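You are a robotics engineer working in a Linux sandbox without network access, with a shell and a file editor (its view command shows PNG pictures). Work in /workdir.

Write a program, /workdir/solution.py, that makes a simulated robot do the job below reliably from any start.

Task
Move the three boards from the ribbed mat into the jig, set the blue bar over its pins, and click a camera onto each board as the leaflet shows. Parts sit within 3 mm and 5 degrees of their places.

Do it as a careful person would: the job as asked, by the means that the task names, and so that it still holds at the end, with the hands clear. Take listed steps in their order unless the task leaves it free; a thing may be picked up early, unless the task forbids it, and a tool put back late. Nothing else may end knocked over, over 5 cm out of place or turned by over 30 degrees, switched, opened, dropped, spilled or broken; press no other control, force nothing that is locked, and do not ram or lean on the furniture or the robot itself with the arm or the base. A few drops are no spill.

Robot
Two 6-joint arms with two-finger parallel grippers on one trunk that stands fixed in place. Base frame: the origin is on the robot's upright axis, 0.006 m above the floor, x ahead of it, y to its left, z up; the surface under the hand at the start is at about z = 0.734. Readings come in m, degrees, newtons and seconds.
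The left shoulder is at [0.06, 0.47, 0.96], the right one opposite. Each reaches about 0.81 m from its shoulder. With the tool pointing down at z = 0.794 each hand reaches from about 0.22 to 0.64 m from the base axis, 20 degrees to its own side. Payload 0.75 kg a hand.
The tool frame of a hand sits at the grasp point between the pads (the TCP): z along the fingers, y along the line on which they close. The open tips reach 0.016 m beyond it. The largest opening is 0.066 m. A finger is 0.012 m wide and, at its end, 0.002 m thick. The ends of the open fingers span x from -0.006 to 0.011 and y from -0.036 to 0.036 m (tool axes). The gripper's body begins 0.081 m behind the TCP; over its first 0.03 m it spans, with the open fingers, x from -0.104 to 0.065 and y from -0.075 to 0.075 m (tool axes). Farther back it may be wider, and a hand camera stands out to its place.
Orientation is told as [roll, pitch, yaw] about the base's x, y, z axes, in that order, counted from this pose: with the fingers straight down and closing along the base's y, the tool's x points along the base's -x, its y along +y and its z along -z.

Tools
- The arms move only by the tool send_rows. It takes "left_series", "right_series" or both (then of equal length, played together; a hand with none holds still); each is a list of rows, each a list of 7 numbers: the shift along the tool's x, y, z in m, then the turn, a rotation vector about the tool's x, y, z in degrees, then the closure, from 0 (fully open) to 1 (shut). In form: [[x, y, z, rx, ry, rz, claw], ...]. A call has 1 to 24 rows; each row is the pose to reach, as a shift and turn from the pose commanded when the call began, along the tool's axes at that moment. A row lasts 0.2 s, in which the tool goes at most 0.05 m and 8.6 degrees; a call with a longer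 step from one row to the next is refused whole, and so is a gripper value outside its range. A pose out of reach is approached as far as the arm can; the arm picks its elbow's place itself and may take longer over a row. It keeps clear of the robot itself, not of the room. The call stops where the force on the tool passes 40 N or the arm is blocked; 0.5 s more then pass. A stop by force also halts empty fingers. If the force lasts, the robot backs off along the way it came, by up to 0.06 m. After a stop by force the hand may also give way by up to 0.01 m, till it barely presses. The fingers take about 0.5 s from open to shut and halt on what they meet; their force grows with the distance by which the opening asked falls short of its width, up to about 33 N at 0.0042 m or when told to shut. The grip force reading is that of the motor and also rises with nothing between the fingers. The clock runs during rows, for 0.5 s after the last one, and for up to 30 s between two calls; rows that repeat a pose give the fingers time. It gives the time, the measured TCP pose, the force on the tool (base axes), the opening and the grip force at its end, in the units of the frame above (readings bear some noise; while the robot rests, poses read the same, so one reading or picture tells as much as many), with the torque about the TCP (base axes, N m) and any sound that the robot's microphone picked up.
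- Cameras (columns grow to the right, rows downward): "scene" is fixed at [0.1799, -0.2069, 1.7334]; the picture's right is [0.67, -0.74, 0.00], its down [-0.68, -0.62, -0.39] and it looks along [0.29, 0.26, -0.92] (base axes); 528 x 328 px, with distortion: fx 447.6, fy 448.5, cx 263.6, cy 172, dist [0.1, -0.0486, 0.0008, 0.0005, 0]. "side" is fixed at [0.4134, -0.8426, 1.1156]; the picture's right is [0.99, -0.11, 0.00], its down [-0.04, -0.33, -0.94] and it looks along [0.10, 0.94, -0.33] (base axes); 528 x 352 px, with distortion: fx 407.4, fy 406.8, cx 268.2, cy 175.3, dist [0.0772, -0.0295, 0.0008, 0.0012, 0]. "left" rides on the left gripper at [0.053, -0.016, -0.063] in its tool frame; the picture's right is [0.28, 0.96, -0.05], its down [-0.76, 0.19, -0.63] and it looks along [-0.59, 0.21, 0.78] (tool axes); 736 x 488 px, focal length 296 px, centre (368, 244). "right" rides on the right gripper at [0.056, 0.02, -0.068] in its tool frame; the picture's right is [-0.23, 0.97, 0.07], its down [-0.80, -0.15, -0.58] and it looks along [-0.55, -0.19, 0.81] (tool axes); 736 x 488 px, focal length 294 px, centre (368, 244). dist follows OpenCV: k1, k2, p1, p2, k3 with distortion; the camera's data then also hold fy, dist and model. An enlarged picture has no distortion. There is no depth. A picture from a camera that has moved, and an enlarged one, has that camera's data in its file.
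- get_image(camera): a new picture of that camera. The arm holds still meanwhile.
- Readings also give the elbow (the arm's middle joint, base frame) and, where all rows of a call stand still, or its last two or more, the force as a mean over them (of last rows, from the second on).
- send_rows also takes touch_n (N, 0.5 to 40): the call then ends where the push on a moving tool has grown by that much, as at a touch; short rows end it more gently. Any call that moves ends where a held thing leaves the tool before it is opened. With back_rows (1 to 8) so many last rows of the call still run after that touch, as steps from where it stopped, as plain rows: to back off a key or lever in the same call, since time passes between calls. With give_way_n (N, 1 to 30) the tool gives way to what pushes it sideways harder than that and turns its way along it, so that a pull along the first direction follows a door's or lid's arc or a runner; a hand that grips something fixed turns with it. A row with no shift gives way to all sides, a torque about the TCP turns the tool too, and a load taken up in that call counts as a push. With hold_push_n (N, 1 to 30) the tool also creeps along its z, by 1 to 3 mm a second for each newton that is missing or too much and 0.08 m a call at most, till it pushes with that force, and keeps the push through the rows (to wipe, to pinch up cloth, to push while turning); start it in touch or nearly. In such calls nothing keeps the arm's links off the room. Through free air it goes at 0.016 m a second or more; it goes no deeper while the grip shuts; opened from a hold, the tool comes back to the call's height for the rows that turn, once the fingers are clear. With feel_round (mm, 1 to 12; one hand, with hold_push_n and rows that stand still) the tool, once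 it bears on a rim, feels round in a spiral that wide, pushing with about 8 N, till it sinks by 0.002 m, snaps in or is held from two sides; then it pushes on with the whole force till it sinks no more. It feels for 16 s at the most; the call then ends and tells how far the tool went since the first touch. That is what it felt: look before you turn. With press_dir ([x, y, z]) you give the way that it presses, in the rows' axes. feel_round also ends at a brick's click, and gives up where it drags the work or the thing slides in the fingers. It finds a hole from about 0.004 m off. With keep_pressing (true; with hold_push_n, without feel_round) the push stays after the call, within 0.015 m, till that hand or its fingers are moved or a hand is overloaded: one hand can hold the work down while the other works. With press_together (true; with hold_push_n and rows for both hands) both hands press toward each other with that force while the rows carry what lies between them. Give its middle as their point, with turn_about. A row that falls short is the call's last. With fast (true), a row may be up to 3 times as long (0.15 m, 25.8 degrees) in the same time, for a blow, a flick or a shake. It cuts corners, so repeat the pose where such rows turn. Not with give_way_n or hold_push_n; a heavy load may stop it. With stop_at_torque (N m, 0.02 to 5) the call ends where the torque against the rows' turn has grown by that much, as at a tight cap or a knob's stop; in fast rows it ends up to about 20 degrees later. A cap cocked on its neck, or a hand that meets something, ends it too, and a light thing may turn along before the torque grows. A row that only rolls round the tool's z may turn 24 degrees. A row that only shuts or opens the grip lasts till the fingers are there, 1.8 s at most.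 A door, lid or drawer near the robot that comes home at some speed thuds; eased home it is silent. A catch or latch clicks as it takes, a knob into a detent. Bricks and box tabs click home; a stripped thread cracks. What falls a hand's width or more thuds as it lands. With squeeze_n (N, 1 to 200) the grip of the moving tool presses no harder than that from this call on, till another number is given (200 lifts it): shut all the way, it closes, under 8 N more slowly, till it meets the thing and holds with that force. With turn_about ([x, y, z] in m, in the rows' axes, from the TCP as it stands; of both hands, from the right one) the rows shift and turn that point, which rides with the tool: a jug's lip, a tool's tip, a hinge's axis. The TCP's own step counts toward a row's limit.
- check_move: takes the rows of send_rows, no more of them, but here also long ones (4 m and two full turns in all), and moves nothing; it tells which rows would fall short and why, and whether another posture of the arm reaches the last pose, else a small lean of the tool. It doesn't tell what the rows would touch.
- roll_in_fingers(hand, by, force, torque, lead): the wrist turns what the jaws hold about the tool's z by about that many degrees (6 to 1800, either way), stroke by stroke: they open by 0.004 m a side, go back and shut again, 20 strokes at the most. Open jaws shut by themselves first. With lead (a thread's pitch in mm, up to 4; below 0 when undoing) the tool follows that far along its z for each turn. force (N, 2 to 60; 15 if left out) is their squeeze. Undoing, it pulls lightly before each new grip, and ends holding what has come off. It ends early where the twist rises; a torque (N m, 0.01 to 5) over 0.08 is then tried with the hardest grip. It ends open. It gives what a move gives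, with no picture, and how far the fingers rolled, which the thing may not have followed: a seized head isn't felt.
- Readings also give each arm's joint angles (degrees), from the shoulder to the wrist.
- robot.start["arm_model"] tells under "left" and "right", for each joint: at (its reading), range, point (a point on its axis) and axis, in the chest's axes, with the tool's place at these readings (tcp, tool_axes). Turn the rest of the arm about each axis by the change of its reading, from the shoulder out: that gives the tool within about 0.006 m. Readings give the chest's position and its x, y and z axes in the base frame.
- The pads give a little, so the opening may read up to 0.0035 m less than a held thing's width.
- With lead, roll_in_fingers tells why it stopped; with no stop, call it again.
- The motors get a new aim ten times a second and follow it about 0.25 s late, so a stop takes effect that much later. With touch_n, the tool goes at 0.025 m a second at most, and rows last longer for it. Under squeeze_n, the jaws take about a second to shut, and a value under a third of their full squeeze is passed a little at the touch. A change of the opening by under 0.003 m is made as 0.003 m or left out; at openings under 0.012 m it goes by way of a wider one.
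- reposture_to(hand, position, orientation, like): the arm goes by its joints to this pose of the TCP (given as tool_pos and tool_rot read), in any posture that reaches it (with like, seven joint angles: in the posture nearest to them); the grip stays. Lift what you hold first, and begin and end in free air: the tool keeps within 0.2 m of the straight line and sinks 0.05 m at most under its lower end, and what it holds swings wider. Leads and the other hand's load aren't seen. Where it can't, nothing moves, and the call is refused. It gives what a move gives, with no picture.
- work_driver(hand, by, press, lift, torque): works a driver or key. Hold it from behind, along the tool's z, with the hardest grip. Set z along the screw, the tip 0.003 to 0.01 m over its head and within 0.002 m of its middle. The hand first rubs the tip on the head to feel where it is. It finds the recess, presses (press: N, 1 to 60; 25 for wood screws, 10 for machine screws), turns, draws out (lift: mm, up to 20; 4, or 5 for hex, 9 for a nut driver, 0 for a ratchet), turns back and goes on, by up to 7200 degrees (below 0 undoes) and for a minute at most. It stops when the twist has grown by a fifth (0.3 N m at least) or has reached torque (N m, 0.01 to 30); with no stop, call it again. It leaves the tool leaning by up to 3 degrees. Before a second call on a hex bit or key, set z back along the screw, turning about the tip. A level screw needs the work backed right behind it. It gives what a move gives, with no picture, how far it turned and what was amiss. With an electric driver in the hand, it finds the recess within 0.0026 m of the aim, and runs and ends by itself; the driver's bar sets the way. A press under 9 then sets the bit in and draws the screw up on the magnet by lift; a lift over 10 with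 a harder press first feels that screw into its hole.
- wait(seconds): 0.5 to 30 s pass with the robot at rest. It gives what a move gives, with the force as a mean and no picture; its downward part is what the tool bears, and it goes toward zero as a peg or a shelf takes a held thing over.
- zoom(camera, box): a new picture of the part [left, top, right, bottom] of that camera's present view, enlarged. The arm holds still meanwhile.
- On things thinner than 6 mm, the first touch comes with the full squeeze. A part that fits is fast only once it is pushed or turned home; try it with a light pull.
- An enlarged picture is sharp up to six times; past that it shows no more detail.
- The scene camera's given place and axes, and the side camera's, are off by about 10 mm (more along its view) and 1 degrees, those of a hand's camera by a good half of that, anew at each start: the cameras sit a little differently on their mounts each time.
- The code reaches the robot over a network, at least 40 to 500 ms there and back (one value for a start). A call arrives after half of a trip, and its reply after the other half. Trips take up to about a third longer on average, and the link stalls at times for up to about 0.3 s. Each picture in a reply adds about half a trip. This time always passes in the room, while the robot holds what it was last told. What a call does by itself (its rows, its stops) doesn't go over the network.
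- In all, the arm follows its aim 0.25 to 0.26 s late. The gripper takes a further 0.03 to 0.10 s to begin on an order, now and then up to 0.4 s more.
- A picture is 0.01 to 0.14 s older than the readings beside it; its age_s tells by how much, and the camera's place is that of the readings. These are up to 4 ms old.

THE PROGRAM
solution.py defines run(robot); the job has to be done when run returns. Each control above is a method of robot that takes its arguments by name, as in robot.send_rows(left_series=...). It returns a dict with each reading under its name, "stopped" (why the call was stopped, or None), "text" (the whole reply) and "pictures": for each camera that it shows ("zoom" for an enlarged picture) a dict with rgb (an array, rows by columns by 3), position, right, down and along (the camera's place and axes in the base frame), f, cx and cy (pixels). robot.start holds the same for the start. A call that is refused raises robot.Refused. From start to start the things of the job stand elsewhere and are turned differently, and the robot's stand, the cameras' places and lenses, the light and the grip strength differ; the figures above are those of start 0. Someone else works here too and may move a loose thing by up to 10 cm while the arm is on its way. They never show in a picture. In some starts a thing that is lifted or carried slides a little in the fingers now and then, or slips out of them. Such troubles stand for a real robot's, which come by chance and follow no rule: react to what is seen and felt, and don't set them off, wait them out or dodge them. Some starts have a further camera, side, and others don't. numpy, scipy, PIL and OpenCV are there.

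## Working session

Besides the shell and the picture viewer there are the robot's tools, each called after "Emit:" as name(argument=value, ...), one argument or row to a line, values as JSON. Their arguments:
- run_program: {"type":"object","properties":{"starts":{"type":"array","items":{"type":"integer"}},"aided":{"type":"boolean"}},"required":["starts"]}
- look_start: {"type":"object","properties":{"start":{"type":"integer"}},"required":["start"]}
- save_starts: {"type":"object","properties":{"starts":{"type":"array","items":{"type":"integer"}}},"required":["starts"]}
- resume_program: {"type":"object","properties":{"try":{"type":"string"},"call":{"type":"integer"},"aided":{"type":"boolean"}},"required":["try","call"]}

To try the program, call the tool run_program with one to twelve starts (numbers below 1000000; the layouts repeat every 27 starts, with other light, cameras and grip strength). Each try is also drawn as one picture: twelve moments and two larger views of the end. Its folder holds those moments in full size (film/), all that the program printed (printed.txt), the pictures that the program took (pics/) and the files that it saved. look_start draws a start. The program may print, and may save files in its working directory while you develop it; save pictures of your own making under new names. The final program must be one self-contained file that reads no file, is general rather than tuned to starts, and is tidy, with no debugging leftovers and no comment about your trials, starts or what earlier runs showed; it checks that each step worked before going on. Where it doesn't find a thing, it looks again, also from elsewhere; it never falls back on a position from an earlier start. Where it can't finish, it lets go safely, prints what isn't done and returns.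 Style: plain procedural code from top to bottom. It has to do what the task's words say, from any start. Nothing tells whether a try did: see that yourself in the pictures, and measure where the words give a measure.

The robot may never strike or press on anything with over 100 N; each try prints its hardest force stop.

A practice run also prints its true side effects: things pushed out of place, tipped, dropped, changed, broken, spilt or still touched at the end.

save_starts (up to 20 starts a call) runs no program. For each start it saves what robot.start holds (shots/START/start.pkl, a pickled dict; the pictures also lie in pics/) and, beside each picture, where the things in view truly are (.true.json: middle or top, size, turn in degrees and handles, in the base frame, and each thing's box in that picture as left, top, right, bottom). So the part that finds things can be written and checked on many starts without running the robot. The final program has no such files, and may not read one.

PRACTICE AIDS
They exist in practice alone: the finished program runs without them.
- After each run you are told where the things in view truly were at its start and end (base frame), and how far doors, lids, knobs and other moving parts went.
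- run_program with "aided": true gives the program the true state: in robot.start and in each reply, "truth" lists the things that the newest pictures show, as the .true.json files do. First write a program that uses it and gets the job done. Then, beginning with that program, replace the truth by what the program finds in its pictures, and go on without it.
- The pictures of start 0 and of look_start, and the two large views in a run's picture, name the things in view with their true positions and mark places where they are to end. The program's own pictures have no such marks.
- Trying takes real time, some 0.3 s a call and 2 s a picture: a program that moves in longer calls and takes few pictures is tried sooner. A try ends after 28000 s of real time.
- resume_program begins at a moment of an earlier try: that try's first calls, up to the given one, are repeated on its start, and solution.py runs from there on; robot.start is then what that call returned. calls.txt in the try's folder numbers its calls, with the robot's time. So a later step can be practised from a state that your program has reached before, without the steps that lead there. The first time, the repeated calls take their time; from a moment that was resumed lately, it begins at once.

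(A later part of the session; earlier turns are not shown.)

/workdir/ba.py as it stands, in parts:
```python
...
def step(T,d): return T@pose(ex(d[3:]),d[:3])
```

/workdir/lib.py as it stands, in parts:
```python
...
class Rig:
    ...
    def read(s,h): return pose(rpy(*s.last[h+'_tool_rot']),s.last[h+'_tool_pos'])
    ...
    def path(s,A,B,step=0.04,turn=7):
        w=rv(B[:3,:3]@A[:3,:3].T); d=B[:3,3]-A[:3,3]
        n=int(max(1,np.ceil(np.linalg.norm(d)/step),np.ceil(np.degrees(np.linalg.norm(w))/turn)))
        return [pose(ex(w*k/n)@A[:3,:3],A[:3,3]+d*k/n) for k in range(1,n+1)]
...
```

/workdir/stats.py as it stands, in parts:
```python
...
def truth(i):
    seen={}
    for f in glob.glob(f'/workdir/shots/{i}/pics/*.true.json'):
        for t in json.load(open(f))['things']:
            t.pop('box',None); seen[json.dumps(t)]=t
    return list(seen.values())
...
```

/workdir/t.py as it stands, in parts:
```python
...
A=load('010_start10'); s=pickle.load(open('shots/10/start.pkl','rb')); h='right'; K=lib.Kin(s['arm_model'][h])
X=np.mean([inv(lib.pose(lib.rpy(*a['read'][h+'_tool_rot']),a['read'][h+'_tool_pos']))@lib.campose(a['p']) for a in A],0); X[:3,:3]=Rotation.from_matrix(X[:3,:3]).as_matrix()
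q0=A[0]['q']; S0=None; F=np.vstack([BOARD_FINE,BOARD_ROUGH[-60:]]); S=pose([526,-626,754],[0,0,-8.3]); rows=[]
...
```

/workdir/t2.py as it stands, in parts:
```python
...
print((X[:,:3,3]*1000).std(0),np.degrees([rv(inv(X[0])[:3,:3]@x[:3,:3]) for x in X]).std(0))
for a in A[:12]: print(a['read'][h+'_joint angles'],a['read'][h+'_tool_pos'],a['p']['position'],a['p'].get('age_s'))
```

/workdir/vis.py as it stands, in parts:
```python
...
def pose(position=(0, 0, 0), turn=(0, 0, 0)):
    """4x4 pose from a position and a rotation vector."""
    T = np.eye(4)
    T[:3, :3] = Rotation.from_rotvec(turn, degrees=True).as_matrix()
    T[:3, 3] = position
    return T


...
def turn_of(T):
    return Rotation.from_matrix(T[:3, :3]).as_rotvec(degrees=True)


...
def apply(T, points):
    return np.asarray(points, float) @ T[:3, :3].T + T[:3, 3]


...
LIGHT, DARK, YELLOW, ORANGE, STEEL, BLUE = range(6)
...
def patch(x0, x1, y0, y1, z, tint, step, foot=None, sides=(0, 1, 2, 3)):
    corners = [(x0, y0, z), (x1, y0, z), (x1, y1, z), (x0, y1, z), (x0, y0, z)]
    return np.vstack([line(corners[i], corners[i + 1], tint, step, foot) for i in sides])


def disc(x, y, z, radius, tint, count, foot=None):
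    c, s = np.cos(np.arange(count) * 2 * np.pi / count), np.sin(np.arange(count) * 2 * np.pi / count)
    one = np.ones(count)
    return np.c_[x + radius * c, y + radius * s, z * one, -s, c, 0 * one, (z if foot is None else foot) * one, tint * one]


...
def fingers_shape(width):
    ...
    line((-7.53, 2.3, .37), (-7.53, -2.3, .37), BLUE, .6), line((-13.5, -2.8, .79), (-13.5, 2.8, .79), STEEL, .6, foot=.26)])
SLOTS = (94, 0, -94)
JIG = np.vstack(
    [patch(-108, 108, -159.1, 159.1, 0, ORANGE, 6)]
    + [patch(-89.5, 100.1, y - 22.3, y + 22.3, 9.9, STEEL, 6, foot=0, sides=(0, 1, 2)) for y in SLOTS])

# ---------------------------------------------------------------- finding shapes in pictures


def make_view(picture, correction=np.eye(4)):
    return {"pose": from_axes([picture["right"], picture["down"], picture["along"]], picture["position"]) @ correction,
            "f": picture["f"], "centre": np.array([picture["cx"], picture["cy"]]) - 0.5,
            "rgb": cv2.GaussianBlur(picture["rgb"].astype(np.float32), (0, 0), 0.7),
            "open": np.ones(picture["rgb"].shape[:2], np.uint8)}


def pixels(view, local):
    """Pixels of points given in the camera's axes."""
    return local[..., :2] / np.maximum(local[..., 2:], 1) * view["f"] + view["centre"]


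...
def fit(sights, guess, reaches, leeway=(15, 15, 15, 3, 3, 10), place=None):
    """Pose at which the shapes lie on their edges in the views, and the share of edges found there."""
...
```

View /workdir/v/top0.png

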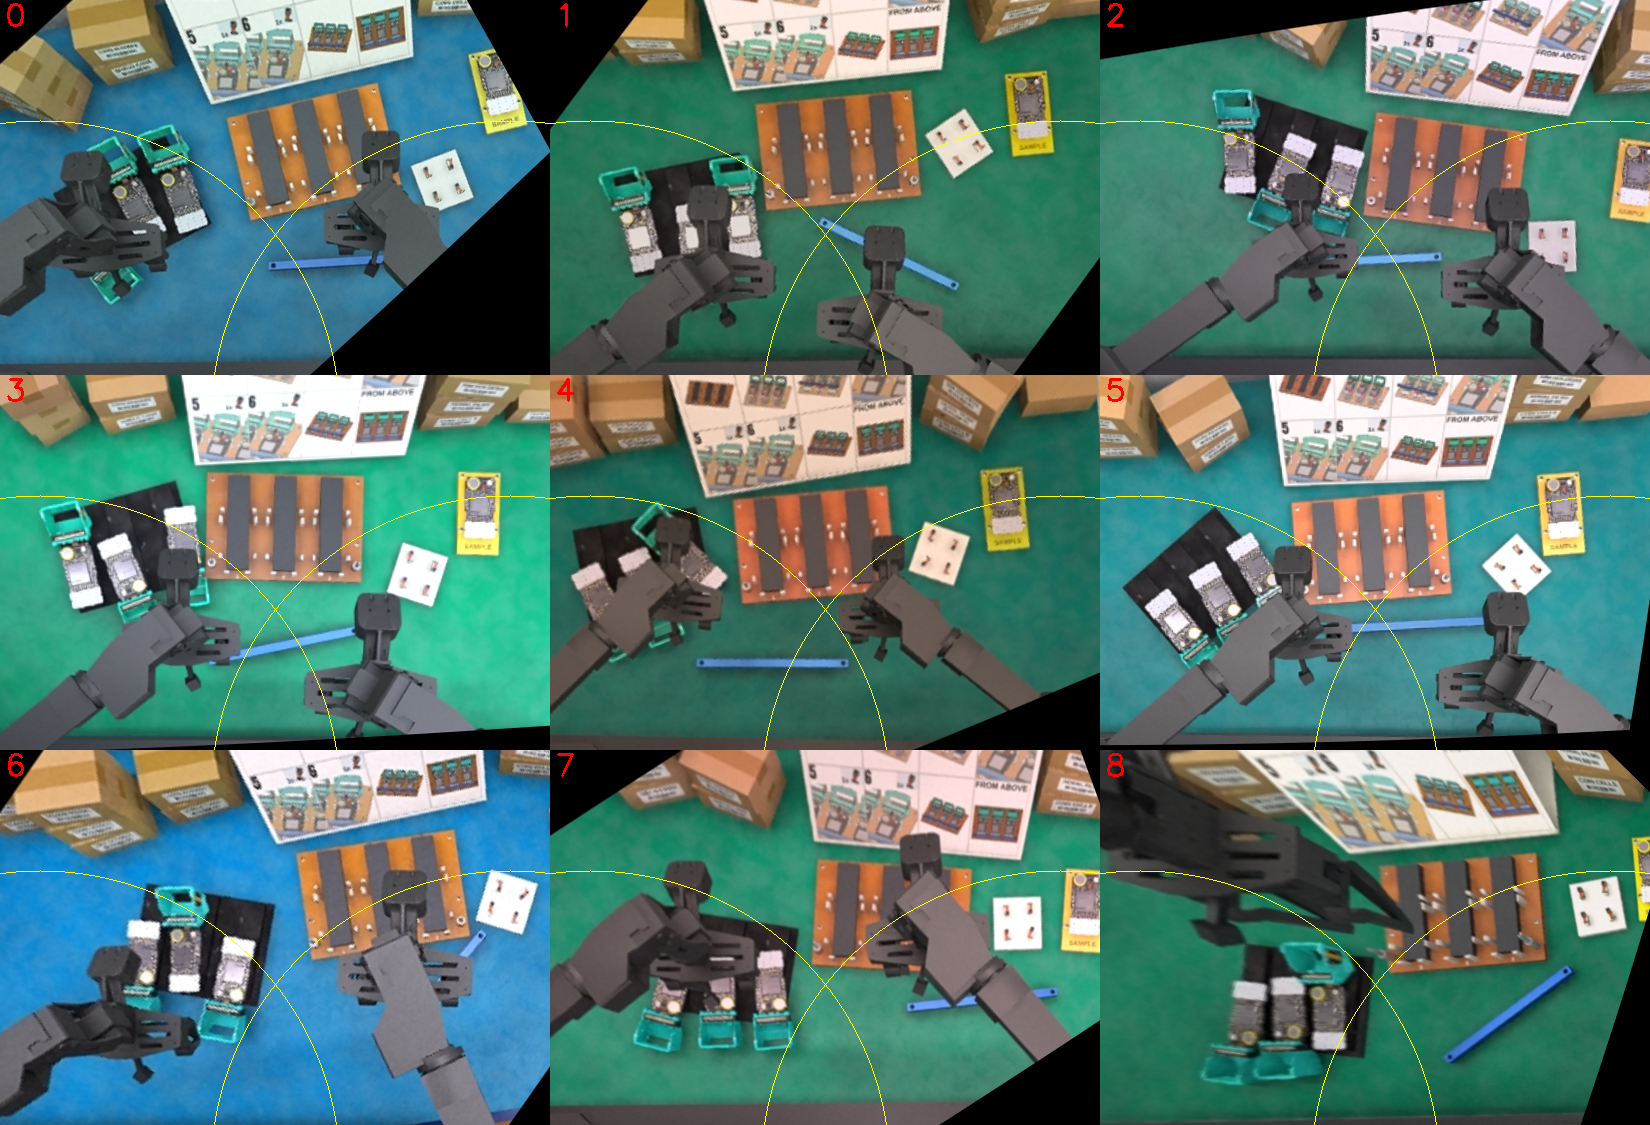

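```bash
cd /workdir
python3 - <<'E'
from stats import *
for i in range(27):
    T=truth(i); g=lambda n:[t for t in T if t['name']==n]
    print(i,'mat',[(t['centre'][:2],t['yaw']) for t in g('ribbed foam mat')],'rest',[(t['centre'][:2],t['yaw']) for t in g('module rest')],'bar',[(t['centre'][:2],t['yaw']) for t in g('hold-down bar')],'mods',[t['yaw'] for t in g('scanner camera module')],'b',[t['yaw'] for t in g('terminal board')],{t['name'] for t in T if 'carton' in t['name']})
E
```

```text
0 mat [([0.49, 0.283], -63.0)] rest [([0.535, -0.344], -70.0)] bar [([0.375, -0.146], 93.0)] mods [-68.0, -57.0, -69.0, 95.0] b [130.0, -63.0, -72.0] set()
1 mat [([0.46, 0.254], -79.0)] rest [] bar [([0.378, -0.149], -116.0)] mods [123.0, -43.0, -57.0, -58.0] b [-77.0, 95.0, -83.0] set()
2 mat [([0.575, 0.158], -107.0)] rest [([0.399, -0.373], -88.0)] bar [([0.368, 0.008], 93.0)] mods [103.0, 76.0, -87.0, -89.0] b [-89.0, 68.0, 75.0] set()
3 mat [([0.551, 0.277], -74.0)] rest [([0.499, -0.303], -108.0)] bar [([0.355, -0.035], 102.0)] mods [-106.0, -111.0, -105.0, 66.0] b [-77.0, 112.0, 97.0] set()
4 mat [([0.525, 0.366], -78.0)] rest [([0.563, -0.233], -108.0)] bar [([0.333, 0.098], -89.0)] mods [42.0, -111.0, -117.0, 63.0] b [119.0, 114.0, -44.0] set()
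5 mat [([0.481, 0.38], -49.0)] rest [([0.516, -0.268], -47.0)] bar [([0.399, -0.064], -86.0)] mods [-54.0, 140.0, 145.0, 124.0] b [129.0, 120.0, 123.0] set()
6 mat [([0.527, 0.141], -99.0)] rest [([0.61, -0.456], -107.0)] bar [([0.433, -0.313], 140.0)] mods [-111.0, -110.0, 77.0, 40.0] b [86.0, -91.0, 80.0] set()
7 mat [([0.46, 0.187], -99.0)] rest [([0.545, -0.4], -89.0)] bar [([0.389, -0.327], -84.0)] mods [-87.0, -111.0, 91.0, 85.0] b [75.0, 91.0, 95.0] set()
8 mat [([0.41, 0.152], -97.0)] rest [([0.585, -0.445], -81.0)] bar [([0.372, -0.268], -55.0)] mods [-81.0, -66.0, -80.0, -97.0] b [82.0, 90.0, -91.0] set()
9 mat [([0.585, 0.22], -100.0)] rest [([0.422, -0.389], -46.0)] bar [([0.358, -0.275], -11.0)] mods [-44.0, 140.0, -45.0, 131.0] b [71.0, 69.0, 83.0] set()
10 mat [([0.501, 0.104], -86.0)] rest [([0.532, -0.472], -65.0)] bar [([0.243, -0.226], -107.0)] mods [-61.0, -63.0, 112.0, 118.0] b [89.0, 87.0, 106.0] set()
11 mat [([0.503, 0.242], -99.0)] rest [([0.453, -0.305], -95.0)] bar [([0.342, -0.108], 53.0)] mods [-118.0, -114.0, -98.0, -108.0] b [73.0, 100.0, -87.0] set()
12 mat [([0.568, 0.179], -84.0)] rest [([0.534, -0.412], -124.0)] bar [([0.348, 0.104], 75.0)] mods [-121.0, -110.0, -134.0, -118.0] b [75.0, 81.0, 82.0] {'carton of sim holders'}
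13 mat [] rest [([0.46, -0.284], -99.0)] bar [([0.329, -0.07], -32.0)] mods [-63.0, 96.0, -99.0, -110.0] b [102.0, 93.0, -85.0] set()
14 mat [([0.513, 0.169], -111.0)] rest [([0.505, -0.422], -84.0)] bar [([0.352, -0.24], 71.0)] mods [-95.0, -87.0, -72.0, -83.0] b [64.0, 72.0, 80.0] set()
15 mat [] rest [([0.479, -0.226], -95.0)] bar [([0.341, -0.012], -106.0)] mods [97.0, 83.0, -98.0] b [101.0, 101.0, 93.0] set()
16 mat [([0.557, 0.217], -88.0)] rest [([0.484, -0.36], -76.0)] bar [([0.305, -0.229], -84.0)] mods [-74.0, -71.0, -90.0, 101.0] b [94.0, -86.0, 79.0] set()
17 mat [] rest [] bar [([0.322, -0.106], 73.0)] mods [-117.0, -110.0, 60.0, -104.0] b [66.0, 69.0, 69.0] set()
18 mat [([0.521, 0.14], -134.0)] rest [([0.592, -0.444], -91.0)] bar [([0.367, -0.32], 92.0)] mods [96.0, -94.0, 90.0, 75.0] b [50.0, -135.0, -132.0] set()
19 mat [([0.598, 0.221], -97.0)] rest [([0.573, -0.297], -103.0)] bar [([0.298, -0.053], 36.0)] mods [-108.0, -78.0, -102.0, 76.0] b [63.0, 82.0, -86.0] set()
20 mat [] rest [([0.486, -0.275], -66.0)] bar [([0.313, -0.039], -76.0)] mods [-74.0, 107.0, 111.0, -71.0] b [80.0, 81.0, -97.0] set()
21 mat [([0.507, 0.164], -94.0)] rest [([0.473, -0.424], -108.0)] bar [([0.355, -0.304], -102.0)] mods [66.0, -111.0, -121.0, -109.0] b [80.0, 88.0, 96.0] {'carton of aerial films', 'carton of sim holders'}
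22 mat [([0.512, 0.178], -91.0)] rest [([0.455, -0.392], -151.0)] bar [([0.354, -0.195], 99.0)] mods [31.0, -141.0, 14.0, -152.0] b [-90.0, 88.0, -88.0] set()
23 mat [([0.577, 0.145], -135.0)] rest [([0.455, -0.453], -128.0)] bar [([0.36, -0.241], 93.0)] mods [-114.0, -145.0, 30.0, -142.0] b [-133.0, 33.0, 42.0] set()
24 mat [([0.584, 0.256], -86.0)] rest [([0.459, -0.31], -138.0)] bar [([0.38, -0.06], -93.0)] mods [-137.0, -141.0, 38.0, -153.0] b [95.0, 99.0, -71.0] set()
25 mat [([0.508, 0.168], -111.0)] rest [([0.512, -0.434], -71.0)] bar [([0.332, -0.301], 74.0)] mods [106.0, -74.0, -88.0, 97.0] b [63.0, 81.0, 82.0] {'carton of sim holders'}
26 mat [([0.421, 0.278], -81.0)] rest [([0.514, -0.291], -71.0)] bar [([0.406, -0.052], -87.0)] mods [-85.0, -74.0, -81.0, -72.0] b [92.0, 99.0, 111.0] set()
```

```bash
cd /workdir && python3 - <<'E'
s=open('vis.py').read()
a=s.index("SLOTS ="); b=s.index("# ---------------------------------------------------------------- finding")
s=s[:a]+'''SLOTS = (94, 0, -94)
JIG = np.vstack(
    [patch(-108, 108, -159.1, 159.1, 0, ORANGE, 6, foot=-7.7)]
    + [patch(-89.5, 100.1, y - 22.3, y + 22.3, 9.9, STEEL, 6, foot=0, sides=(0, 1, 2)) for y in SLOTS])
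POSTS = np.vstack(
    [patch(x0, x1, y + side * middle - half, y + side * middle + half, 20.9, LIGHT, 1.5)
     for y in SLOTS for side in (1, -1)
     for x0, x1, middle, half in ((-69.3, -60, 35.8, 1.6), (2.15, 14.5, 35.8, 1.6), (-99.4, -96.3, 20.95, 4.65))])
BAR = np.vstack([patch(-152, 152, -8, 8, 0, BLUE, 4), disc(-144, 0, 0, 4.7, DARK, 20), disc(144, 0, 0, 4.7, DARK, 20)])
MAT = patch(-128, 128, -102, 102, 0, DARK, 6)
REST = patch(-48, 48, -52, 52, 0, LIGHT, 4)

'''+s[b:]
open('vis.py','w').write(s)
E
cat > mot.py <<'E'
from vis import *

# ---------------------------------------------------------------- the arms
# Hand poses are those of the middle of the finger tips, with the axes of the tool.

TIP = pose((2.05, 0, 16))
DOWN = pose(turn=(0, 180, 0))
SHOULDERS = {"left": np.array([60, 470, 960]), "right": np.array([60, -470, 960])}
UPPER_ARM, FOREARM, WRIST = 305.8, 300.0, pose((0, 0, 199.7)) @ TIP
FRICTION = np.array([.25, .55, .25, .15, .15, .25])


class Mishap(Exception):
    """A step did not work out."""


def wrist_of(side, hands):
    return (hands @ inv(WRIST))[..., :3, 3] - SHOULDERS[side]


def joints_for(side, hands):
    x, y, z = wrist_of(side, hands).T
    bend = np.arccos(np.clip((x * x + y * y + z * z - UPPER_ARM ** 2 - FOREARM ** 2) / (2 * UPPER_ARM * FOREARM), -1, 1))
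    swing = np.arctan2(y, x)
    lift = np.arctan2(np.hypot(x, y), z) - np.arctan2(FOREARM * np.sin(bend), UPPER_ARM + FOREARM * np.cos(bend))
    forearm = Rotation.from_euler("ZY", np.c_[swing, lift + bend])
    return np.degrees(np.c_[swing, lift, bend, (forearm.inv() * Rotation.from_matrix(hands[:, :3, :3])).as_euler("ZYZ")])


def hand_at(side, q):
    return (pose(SHOULDERS[side], (0, 0, q[0])) @ pose(turn=(0, q[1], 0)) @ pose((0, 0, UPPER_ARM), (0, q[2], 0))
            @ pose((0, 0, FOREARM), (0, 0, q[3])) @ pose(turn=(0, q[4], 0)) @ pose(turn=(0, 0, q[5])) @ WRIST)


def spare_reach(side, hands):
    """How far each hand pose is from the arm's limits, in about mm."""
    q = joints_for(side, hands)
    return np.min([598 - norm(wrist_of(side, hands), axis=1), 2 * (81 - q[:, 1]), 2 * (q[:, 4] - 12), 2 * (124 - q[:, 4]),
                   2 * (172 - abs(q[:, 5]))], axis=0)


def note(arm, reply):
    side = arm["side"]
    turn = Rotation.from_euler("xyz", reply[side + "_tool_rot"], degrees=True).as_rotvec(degrees=True)
    arm["hand"] = pose(1000 * np.array(reply[side + "_tool_pos"]), turn) @ DOWN @ TIP
    arm["width"] = 1000 * reply[side + "_width"]
    arm["reply"] = reply


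def take_aim(arm):
    """Gives the arm an absolute aim where it stands, from which later rows are counted."""
    side, reply = arm["side"], arm["reply"]
    arm["aim"] = arm["hand"]
    note(arm, arm["robot"].reposture_to(hand=side, position=list(reply[side + "_tool_pos"]),
                                        orientation=list(reply[side + "_tool_rot"]), like=list(reply[side + "_joint angles"])))
    arm["sag"] = np.subtract(*joints_for(side, np.array([arm["aim"], arm["hand"]])))


def send(arm, aims, **options):
    for first in range(0, len(aims), 24):
        steps = [TIP @ inv(arm["aim"]) @ aim @ inv(TIP) for aim in aims[first:first + 24]]
        rows = [[*(step[:3, 3] / 1000).tolist(), *turn_of(step).tolist(), arm["claw"]] for step in steps]
        note(arm, arm["robot"].send_rows(**{arm["side"] + "_series": rows}, **options))
        arm["aim"] = aims[first:first + 24][-1]
        if arm["reply"]["stopped"]:
            arm["aim"] = arm["hand"]
            raise Mishap(f"the {arm['side']} arm was stopped: {arm['reply']['stopped']}")


def follow(arm, path, settle=3):
    """Leads the hand along the path, aiming each joint ahead by its sag and its friction."""
    side = arm["side"]
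    q = joints_for(side, np.array([arm["hand"], *path]))
    ways = np.clip(np.diff(q, axis=0) * len(path) / 0.1, -1, 1)
    aims = [hand_at(side, angles) for angles in q[1:] + arm["sag"] + FRICTION * ways]
    send(arm, aims + aims[-1:] * settle)
    arm["sag"] = arm["sag"] + 0.6 * np.clip(q[-1] - joints_for(side, arm["hand"][None])[0], -1.5, 1.5)


def between(start, end, step, spin=0):
    """Poses on the straight way to end; the turn about the vertical is made spin whole turns longer."""
    change = Rotation.from_matrix(end[:3, :3] @ start[:3, :3].T).as_quat(canonical=True)
    yaw = 2 * np.degrees(np.arctan2(change[2], change[3])) + 360 * spin
    tilt = turn_of(pose(turn=(0, 0, -yaw)) @ end @ inv(start))
    shift = end[:3, 3] - start[:3, 3]
    count = int(max(norm(shift) / step, np.hypot(yaw, norm(tilt)) / 6)) + 1
    upright = pose(turn=turn_of(start))
    return [pose(start[:3, 3] + k * shift, (0, 0, k * yaw)) @ pose(turn=k * tilt) @ upright
            for k in np.arange(1, count + 1) / count]


def raised(place, height):
    return pose((0, 0, height)) @ place


def glide(arm, goal, step=5):
    follow(arm, between(arm["hand"], goal, step))


def set_opening(arm, width, **options):
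    arm["claw"] = float(np.clip(1 - width / 66, 0, 1))
    send(arm, [arm["aim"]] * 3, **options)


# ---------------------------------------------------------------- the hand cameras


def hide_fingers(view, hand, width):
    for side in (1, -1):
        corners = np.array([(8, -1, 17), (-4, -1, 17), (-29, 4, -50), (-29, 90, -50), (16, 90, -14), (14, 15, -9), (8, 3, 17)])
        local = apply(inv(view["pose"]) @ hand, (corners + (0, width / 2, 0)) * (1, side, 1))
        cv2.fillPoly(view["open"], [np.int32(pixels(view, local))], 0)


def look(arm, points=None, fingers=False):
    """A picture of the hand's camera, enlarged to the points if there are any."""
    camera, lens = arm["hand"] @ arm["mount"], arm["lens"]
    if points is None:
        picture = arm["robot"].get_image(camera=arm["side"])["pictures"][arm["side"]]
    else:
        size = np.array(lens["open"].shape[::-1])
        at = np.clip(pixels(lens, apply(inv(camera), points)), 0, size)
        extent = size * np.clip((np.ptp(at, axis=0) / size).max(), 1 / 6, 1)
        corner = np.clip((at.min(0) + at.max(0) - extent) / 2, 0, size - extent)
        picture = arm["robot"].zoom(camera=arm["side"], box=[*corner.tolist(), *(corner + extent).tolist()])["pictures"]["zoom"]
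    view = make_view(picture)
    view["pose"] = camera
    if not fingers:
        hide_fingers(view, arm["hand"], arm["width"])
    return view


def calibrate(arm):
    """Finds the camera's true place on the hand from the outline of the fingers."""
    given = arm["hand"] @ inv(TIP)
    shape = fingers_shape(arm["width"])
    wide = look(arm, fingers=True)
    tool, _ = fit([(wide, shape)], given, (12, 10, 8, 6, 4, 3, 2, 1), (4, 4, 4, .3, .3, .3))
    close = look(arm, apply(tool, shape[shape[:, 2] > 0, :3]), fingers=True)
    tool, share = fit([(wide, shape), (close, shape)], given, (1, .6, .4, .3), (4, 4, 4, .3, .3, .3), tool)
    if share < 0.6:
        raise Mishap(f"the {arm['side']} fingers were not made out")
    arm["mount"] = inv(tool @ TIP) @ wide["pose"]
    return share


def make_arm(robot, side):
    arm = {"robot": robot, "side": side, "claw": 0.0, "lens": make_view(robot.start["pictures"][side])}
    note(arm, robot.start)
    arm["mount"] = inv(arm["hand"]) @ arm["lens"]["pose"]
    take_aim(arm)
    return arm
E
cat > solution.py <<'E'
import sys,pickle; sys.path.insert(0,'/workdir')
from mot import *
def run(robot):
    np.set_printoptions(suppress=True,precision=2,linewidth=200)
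    out=[]
    def keep(tag,arm,v): out.append(dict(v,rgb=np.uint8(np.clip(v['rgb']+.5,0,255)),tag=tag,side=arm['side'],hand=arm['hand'],mount=arm['mount']))
    def at(x,y,z,yaw=0,lean=0): return pose((x,y,z),(0,0,yaw))@pose(turn=(0,-lean,0))@DOWN
    arms={s:make_arm(robot,s) for s in ('left','right')}
    for s,k in (('left',1),('right',-1)):
        a=arms[s]; print(s,a['sag'],joints_for(s,a['hand'][None]),a['reply'][s+'_joint angles'])
        glide(a,at(300,520*k,950),30); m=a['mount']; print(calibrate(a),(inv(m)@a['mount'])[:3,3],turn_of(inv(m)@a['mount'])); keep('park',a,look(a))
    for s,k in (('left',1),('right',-1)):
        a=arms[s]
        for x,y,z,l in ((300,200,1020,0),(480,220,1020,0),(450,100,1020,8)):
            T=at(x,y*k,z,0,l); glide(a,T,30); print(spare_reach(s,T[None]),(a['hand']-T)[:3,3],a['sag']); keep('s',a,look(a))
        for T in (at(550,200*k,850,0,15),at(600,60*k,850,0,30)):
          glide(a,T,30); print('spare',spare_reach(s,T[None]),(a['hand']-T)[:3,3],a['sag'])
          for i in range(8):
            glide(a,T); print('  ',(a['hand']-T)[:3,3],turn_of(inv(T)@a['hand']),a['sag'])
          for dz in (-10,-20,-25,-5,-25):
            glide(a,raised(T,dz)); print(' dz',dz,(a['hand']-raised(T,dz))[:3,3],a['sag'])
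        glide(a,at(300,520*k,950),30)
    pickle.dump(out,open('views.pkl','wb'))
E
```

```text
(no output)
```

Emit:
run_program(
  starts=[0,3,13],
)

```text
start 0: the program crashed; ended at 7 s after 5 calls; force stops 0; side effects: none; picture: runs/012_start0/film.png
truly, at the start (base frame, m): terminal board middle [0.418, 0.369, 0.754], turned 130.0 degrees; terminal board middle [0.481, 0.261, 0.754], turned -63.0 degrees; terminal board middle [0.5, 0.171, 0.754], turned -72.0 degrees; hold-down bar middle [0.375, -0.146, 0.743], turned 93.0 degrees; scanner camera module middle [0.503, -0.333, 0.752], turned -68.0 degrees; scanner camera module middle [0.519, -0.378, 0.752], turned -57.0 degrees; scanner camera module middle [0.551, -0.315, 0.752], turned -69.0 degrees; scanner camera module middle [0.567, -0.36, 0.752], turned 95.0 degrees; first receipt printer middle [0.343, 0.309, 0.759], turned to -12.9 degrees (shut 0.0, open 40.0); module rest middle [0.535, -0.344, 0.742], turned -70.0 degrees; ribbed foam mat middle [0.49, 0.283, 0.741], turned -63.0 degrees; third receipt printer middle [0.59, 0.2, 0.766], turned to 0.0 degrees (shut 0.0, open 40.0); second receipt printer middle [0.566, 0.302, 0.766], turned to 0.0 degrees (shut 0.0, open 40.0)
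truly, at the end (base frame, m): terminal board middle [0.418, 0.369, 0.754], turned 130.0 degrees; terminal board middle [0.481, 0.261, 0.754], turned -63.0 degrees; terminal board middle [0.5, 0.171, 0.754], turned -72.0 degrees; hold-down bar middle [0.375, -0.146, 0.743], turned 93.0 degrees; scanner camera module middle [0.503, -0.333, 0.752], turned -68.0 degrees; scanner camera module middle [0.519, -0.378, 0.752], turned -57.0 degrees; scanner camera module middle [0.551, -0.315, 0.752], turned -69.0 degrees; scanner camera module middle [0.567, -0.36, 0.752], turned 95.0 degrees; first receipt printer middle [0.343, 0.309, 0.759], turned to -12.9 degrees (shut 0.0, open 40.0); module rest middle [0.535, -0.344, 0.742], turned -70.0 degrees; ribbed foam mat middle [0.49, 0.283, 0.741], turned -63.0 degrees; second receipt printer middle [0.566, 0.302, 0.766], turned to 0.0 degrees (shut 0.0, open 40.0); carton of foam pads middle [0.716, 0.436, 0.872], turned -120.0 degrees; carton of dome sheets middle [0.717, 0.44, 0.817], turned -115.0 degrees
truly, parts that move: first receipt printer turns from 0 (shut) to 40 (open) degrees: -12.9 at the start, -12.9 to -12.9 on the way, -12.9 at the end; third receipt printer turns from 0 (shut) to 40 (open) degrees: 0 at the start, 0 to 0 on the way, 0 at the end; second receipt printer turns from 0 (shut) to 40 (open) degrees: 0 at the start, 0 to 0 on the way, 0 at the end
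left [ 0.   -0.39 -0.05 -0.02 -0.06 -0.  ] [[-51.07  24.65  71.12   0.03  86.02 -50.95]] [51.1, 13.4, 0.0, 82.4, 0.0, 86.0, 50.9]
Traceback (most recent call last):
  File "solution.py", line 11, in run
    glide(a,at(300,520*k,950),30); m=a['mount']; print(calibrate(a),(inv(m)@a['mount'])[:3,3],turn_of(inv(m)@a['mount'])); keep('park',a,look(a))
                                                       ~~~~~~~~~^^^
  File "/workdir/mot.py", line 142, in calibrate
    raise Mishap(f"the {arm['side']} fingers were not made out")
mot.Mishap: the left fingers were not made out

start 3: the program crashed; ended at 6 s after 5 calls; force stops 0; side effects: none; picture: runs/012_start3/film.png
truly, at the start (base frame, m): terminal board middle [0.49, 0.364, 0.757], turned -77.0 degrees; terminal board middle [0.506, 0.283, 0.757], turned 112.0 degrees; terminal board middle [0.564, 0.165, 0.757], turned 97.0 degrees; hold-down bar middle [0.355, -0.035, 0.746], turned 102.0 degrees; scanner camera module middle [0.481, -0.274, 0.755], turned -106.0 degrees; scanner camera module middle [0.466, -0.319, 0.755], turned -111.0 degrees; scanner camera module middle [0.533, -0.287, 0.755], turned -105.0 degrees; scanner camera module middle [0.514, -0.333, 0.755], turned 66.0 degrees; third receipt printer middle [0.469, 0.154, 0.762], turned to -12.9 degrees (shut 0.0, open 40.0); second receipt printer middle [0.417, 0.247, 0.762], turned to -12.9 degrees (shut 0.0, open 40.0); ribbed foam mat middle [0.551, 0.277, 0.745], turned -74.0 degrees; first receipt printer middle [0.582, 0.385, 0.769], turned to -0.0 degrees (shut 0.0, open 40.0); module rest middle [0.499, -0.303, 0.745], turned -108.0 degrees
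truly, at the end (base frame, m): terminal board middle [0.49, 0.364, 0.757], turned -77.0 degrees; terminal board middle [0.506, 0.283, 0.757], turned 112.0 degrees; terminal board middle [0.564, 0.165, 0.757], turned 97.0 degrees; hold-down bar middle [0.355, -0.035, 0.746], turned 102.0 degrees; scanner camera module middle [0.481, -0.274, 0.755], turned -106.0 degrees; scanner camera module middle [0.466, -0.319, 0.755], turned -111.0 degrees; scanner camera module middle [0.533, -0.287, 0.755], turned -105.0 degrees; scanner camera module middle [0.514, -0.333, 0.755], turned 66.0 degrees; second receipt printer middle [0.417, 0.247, 0.762], turned to -12.9 degrees (shut 0.0, open 40.0); first receipt printer middle [0.582, 0.385, 0.769], turned to -0.0 degrees (shut 0.0, open 40.0); ribbed foam mat middle [0.551, 0.277, 0.745], turned -74.0 degrees; module rest middle [0.499, -0.303, 0.745], turned -108.0 degrees; third receipt printer middle [0.469, 0.154, 0.762], turned to -12.9 degrees (shut 0.0, open 40.0)
truly, parts that move: third receipt printer turns from 0 (shut) to 40 (open) degrees: -12.9 at the start, -12.9 to -12.9 on the way, -12.9 at the end; second receipt printer turns from 0 (shut) to 40 (open) degrees: -12.9 at the start, -12.9 to -12.9 on the way, -12.9 at the end; first receipt printer turns from 0 (shut) to 40 (open) degrees: -0 at the start, -0 to -0 on the way, -0 at the end
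left [-0.04 -0.51  0.17 -0.01 -0.16 -0.05] [[-52.36  30.7   62.33   0.05  88.83 -52.14]] [52.4, 19.4, 0.0, 73.7, 0.0, 88.7, 52.1]
Traceback (most recent call last):
  File "solution.py", line 11, in run
    glide(a,at(300,520*k,950),30); m=a['mount']; print(calibrate(a),(inv(m)@a['mount'])[:3,3],turn_of(inv(m)@a['mount'])); keep('park',a,look(a))
                                                       ~~~~~~~~~^^^
  File "/workdir/mot.py", line 142, in calibrate
    raise Mishap(f"the {arm['side']} fingers were not made out")
mot.Mishap: the left fingers were not made out

start 13: the program crashed; ended at 7 s after 5 calls; force stops 0; side effects: none; picture: runs/012_start13/film.png
truly, at the start (base frame, m): terminal board middle [0.431, 0.408, 0.754], turned 102.0 degrees; terminal board middle [0.494, 0.324, 0.754], turned 93.0 degrees; terminal board middle [0.504, 0.249, 0.754], turned -85.0 degrees; hold-down bar middle [0.329, -0.07, 0.743], turned -32.0 degrees; scanner camera module middle [0.44, -0.258, 0.752], turned -63.0 degrees; scanner camera module middle [0.435, -0.302, 0.752], turned 96.0 degrees; scanner camera module middle [0.492, -0.265, 0.752], turned -99.0 degrees; scanner camera module middle [0.482, -0.311, 0.752], turned -110.0 degrees; module rest middle [0.46, -0.284, 0.742], turned -99.0 degrees; second receipt printer middle [0.398, 0.321, 0.759], turned to -12.9 degrees (shut 0.0, open 40.0); first receipt printer middle [0.337, 0.388, 0.759], turned to -12.9 degrees (shut 0.0, open 40.0)
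truly, at the end (base frame, m): terminal board middle [0.431, 0.408, 0.754], turned 102.0 degrees; terminal board middle [0.494, 0.324, 0.754], turned 93.0 degrees; terminal board middle [0.504, 0.249, 0.754], turned -85.0 degrees; hold-down bar middle [0.329, -0.07, 0.743], turned -32.0 degrees; scanner camera module middle [0.44, -0.258, 0.752], turned -63.0 degrees; scanner camera module middle [0.435, -0.302, 0.752], turned 96.0 degrees; scanner camera module middle [0.492, -0.265, 0.752], turned -99.0 degrees; scanner camera module middle [0.482, -0.311, 0.752], turned -110.0 degrees; first receipt printer middle [0.337, 0.388, 0.759], turned to -12.9 degrees (shut 0.0, open 40.0); second receipt printer middle [0.398, 0.321, 0.759], turned to -12.9 degrees (shut 0.0, open 40.0); ribbed foam mat middle [0.505, 0.347, 0.742], turned -72.0 degrees; module rest middle [0.46, -0.284, 0.742], turned -99.0 degrees; third receipt printer middle [0.598, 0.257, 0.767], turned to 0.0 degrees (shut 0.0, open 40.0)
truly, parts that move: second receipt printer turns from 0 (shut) to 40 (open) degrees: -12.9 at the start, -12.9 to -12.9 on the way, -12.9 at the end; first receipt printer turns from 0 (shut) to 40 (open) degrees: -12.9 at the start, -12.9 to -12.9 on the way, -12.9 at the end; third receipt printer turns from 0 (shut) to 40 (open) degrees: 0 at the start, 0 to 0 on the way, 0 at the end
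left [ 0.   -0.32 -0.19  0.06  0.01  0.  ] [[-59.97  23.64  63.37  -0.11  94.79 -59.77]] [60.0, 12.4, 0.0, 74.5, 0.1, 94.8, 59.8]
Traceback (most recent call last):
  File "solution.py", line 11, in run
    glide(a,at(300,520*k,950),30); m=a['mount']; print(calibrate(a),(inv(m)@a['mount'])[:3,3],turn_of(inv(m)@a['mount'])); keep('park',a,look(a))
                                                       ~~~~~~~~~^^^
  File "/workdir/mot.py", line 142, in calibrate
    raise Mishap(f"the {arm['side']} fingers were not made out")
mot.Mishap: the left fingers were not made out
```

```bash
cd /workdir && ls -la && wc -l vis.py mot.py solution.py
```

```text
total 1120
drwxr-xr-x  8 agent agent   4096 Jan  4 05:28 .
drwxr-xr-x 22 root  root    4096 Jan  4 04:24 ..
drwxr-xr-x  2 agent agent   4096 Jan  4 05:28 __pycache__
-rw-r--r--  1 agent agent   1173 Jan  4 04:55 ba.py
-rw-r--r--  1 agent agent   2196 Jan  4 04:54 ba_board.py
-rw-r--r--  1 agent agent   3307 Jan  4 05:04 board1.pkl
-rw-r--r--  1 agent agent   3307 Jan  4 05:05 board2.pkl
-rw-r--r--  1 agent agent   1082 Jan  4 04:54 boardC.pkl
-rw-r--r--  1 agent agent   1082 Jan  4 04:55 boardC2.pkl
-rw-r--r--  1 agent agent 972767 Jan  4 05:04 board_ref.png
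-rw-r--r--  1 agent agent    491 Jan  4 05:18 dbg.py
-rw-r--r--  1 agent agent   3311 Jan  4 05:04 fit_board.py
-rw-r--r--  1 agent agent   4242 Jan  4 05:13 fit_fing.py
-rw-r--r--  1 agent agent   2123 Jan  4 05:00 fit_jig.py
-rw-r--r--  1 agent agent   1850 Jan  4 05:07 fit_mod.py
-rw-r--r--  1 agent agent   2822 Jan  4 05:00 jig0.pkl
-rw-r--r--  1 agent agent   3239 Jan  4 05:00 jig1.pkl
-rw-r--r--  1 agent agent   1965 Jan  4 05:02 jigs.pkl
-rw-r--r--  1 agent agent   4603 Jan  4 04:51 lib.py
-rw-r--r--  1 agent agent   1800 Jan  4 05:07 mod1.pkl
-rw-r--r--  1 agent agent    696 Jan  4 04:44 mont.py
-rw-r--r--  1 agent agent   6721 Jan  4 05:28 mot.py
-rw-r--r--  1 agent agent   2396 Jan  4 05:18 pf2.py
-rw-r--r--  1 agent agent   6108 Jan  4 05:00 pfit.py
drwxr-xr-x  2 agent agent   4096 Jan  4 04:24 pics
-rw-r--r--  1 agent agent   2042 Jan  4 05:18 places.pkl
drwxr-xr-x 13 agent agent   4096 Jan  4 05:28 runs
drwxr-xr-x 36 agent agent   4096 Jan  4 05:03 shots
-rw-r--r--  1 agent agent    863 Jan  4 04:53 sm.py
-rw-r--r--  1 agent agent   1498 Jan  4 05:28 solution.py
drwxr-xr-x  3 agent agent   4096 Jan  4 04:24 start0
-rw-r--r--  1 agent agent   1943 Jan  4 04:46 stats.py
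-rw-r--r--  1 agent agent   2461 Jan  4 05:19 t.py
-rw-r--r--  1 agent agent    675 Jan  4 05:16 t2.py
drwxr-xr-x  2 agent agent   4096 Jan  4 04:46 v
-rw-r--r--  1 agent agent  11025 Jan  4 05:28 vis.py
  218 vis.py
  152 mot.py
   23 solution.py
  393 total
```

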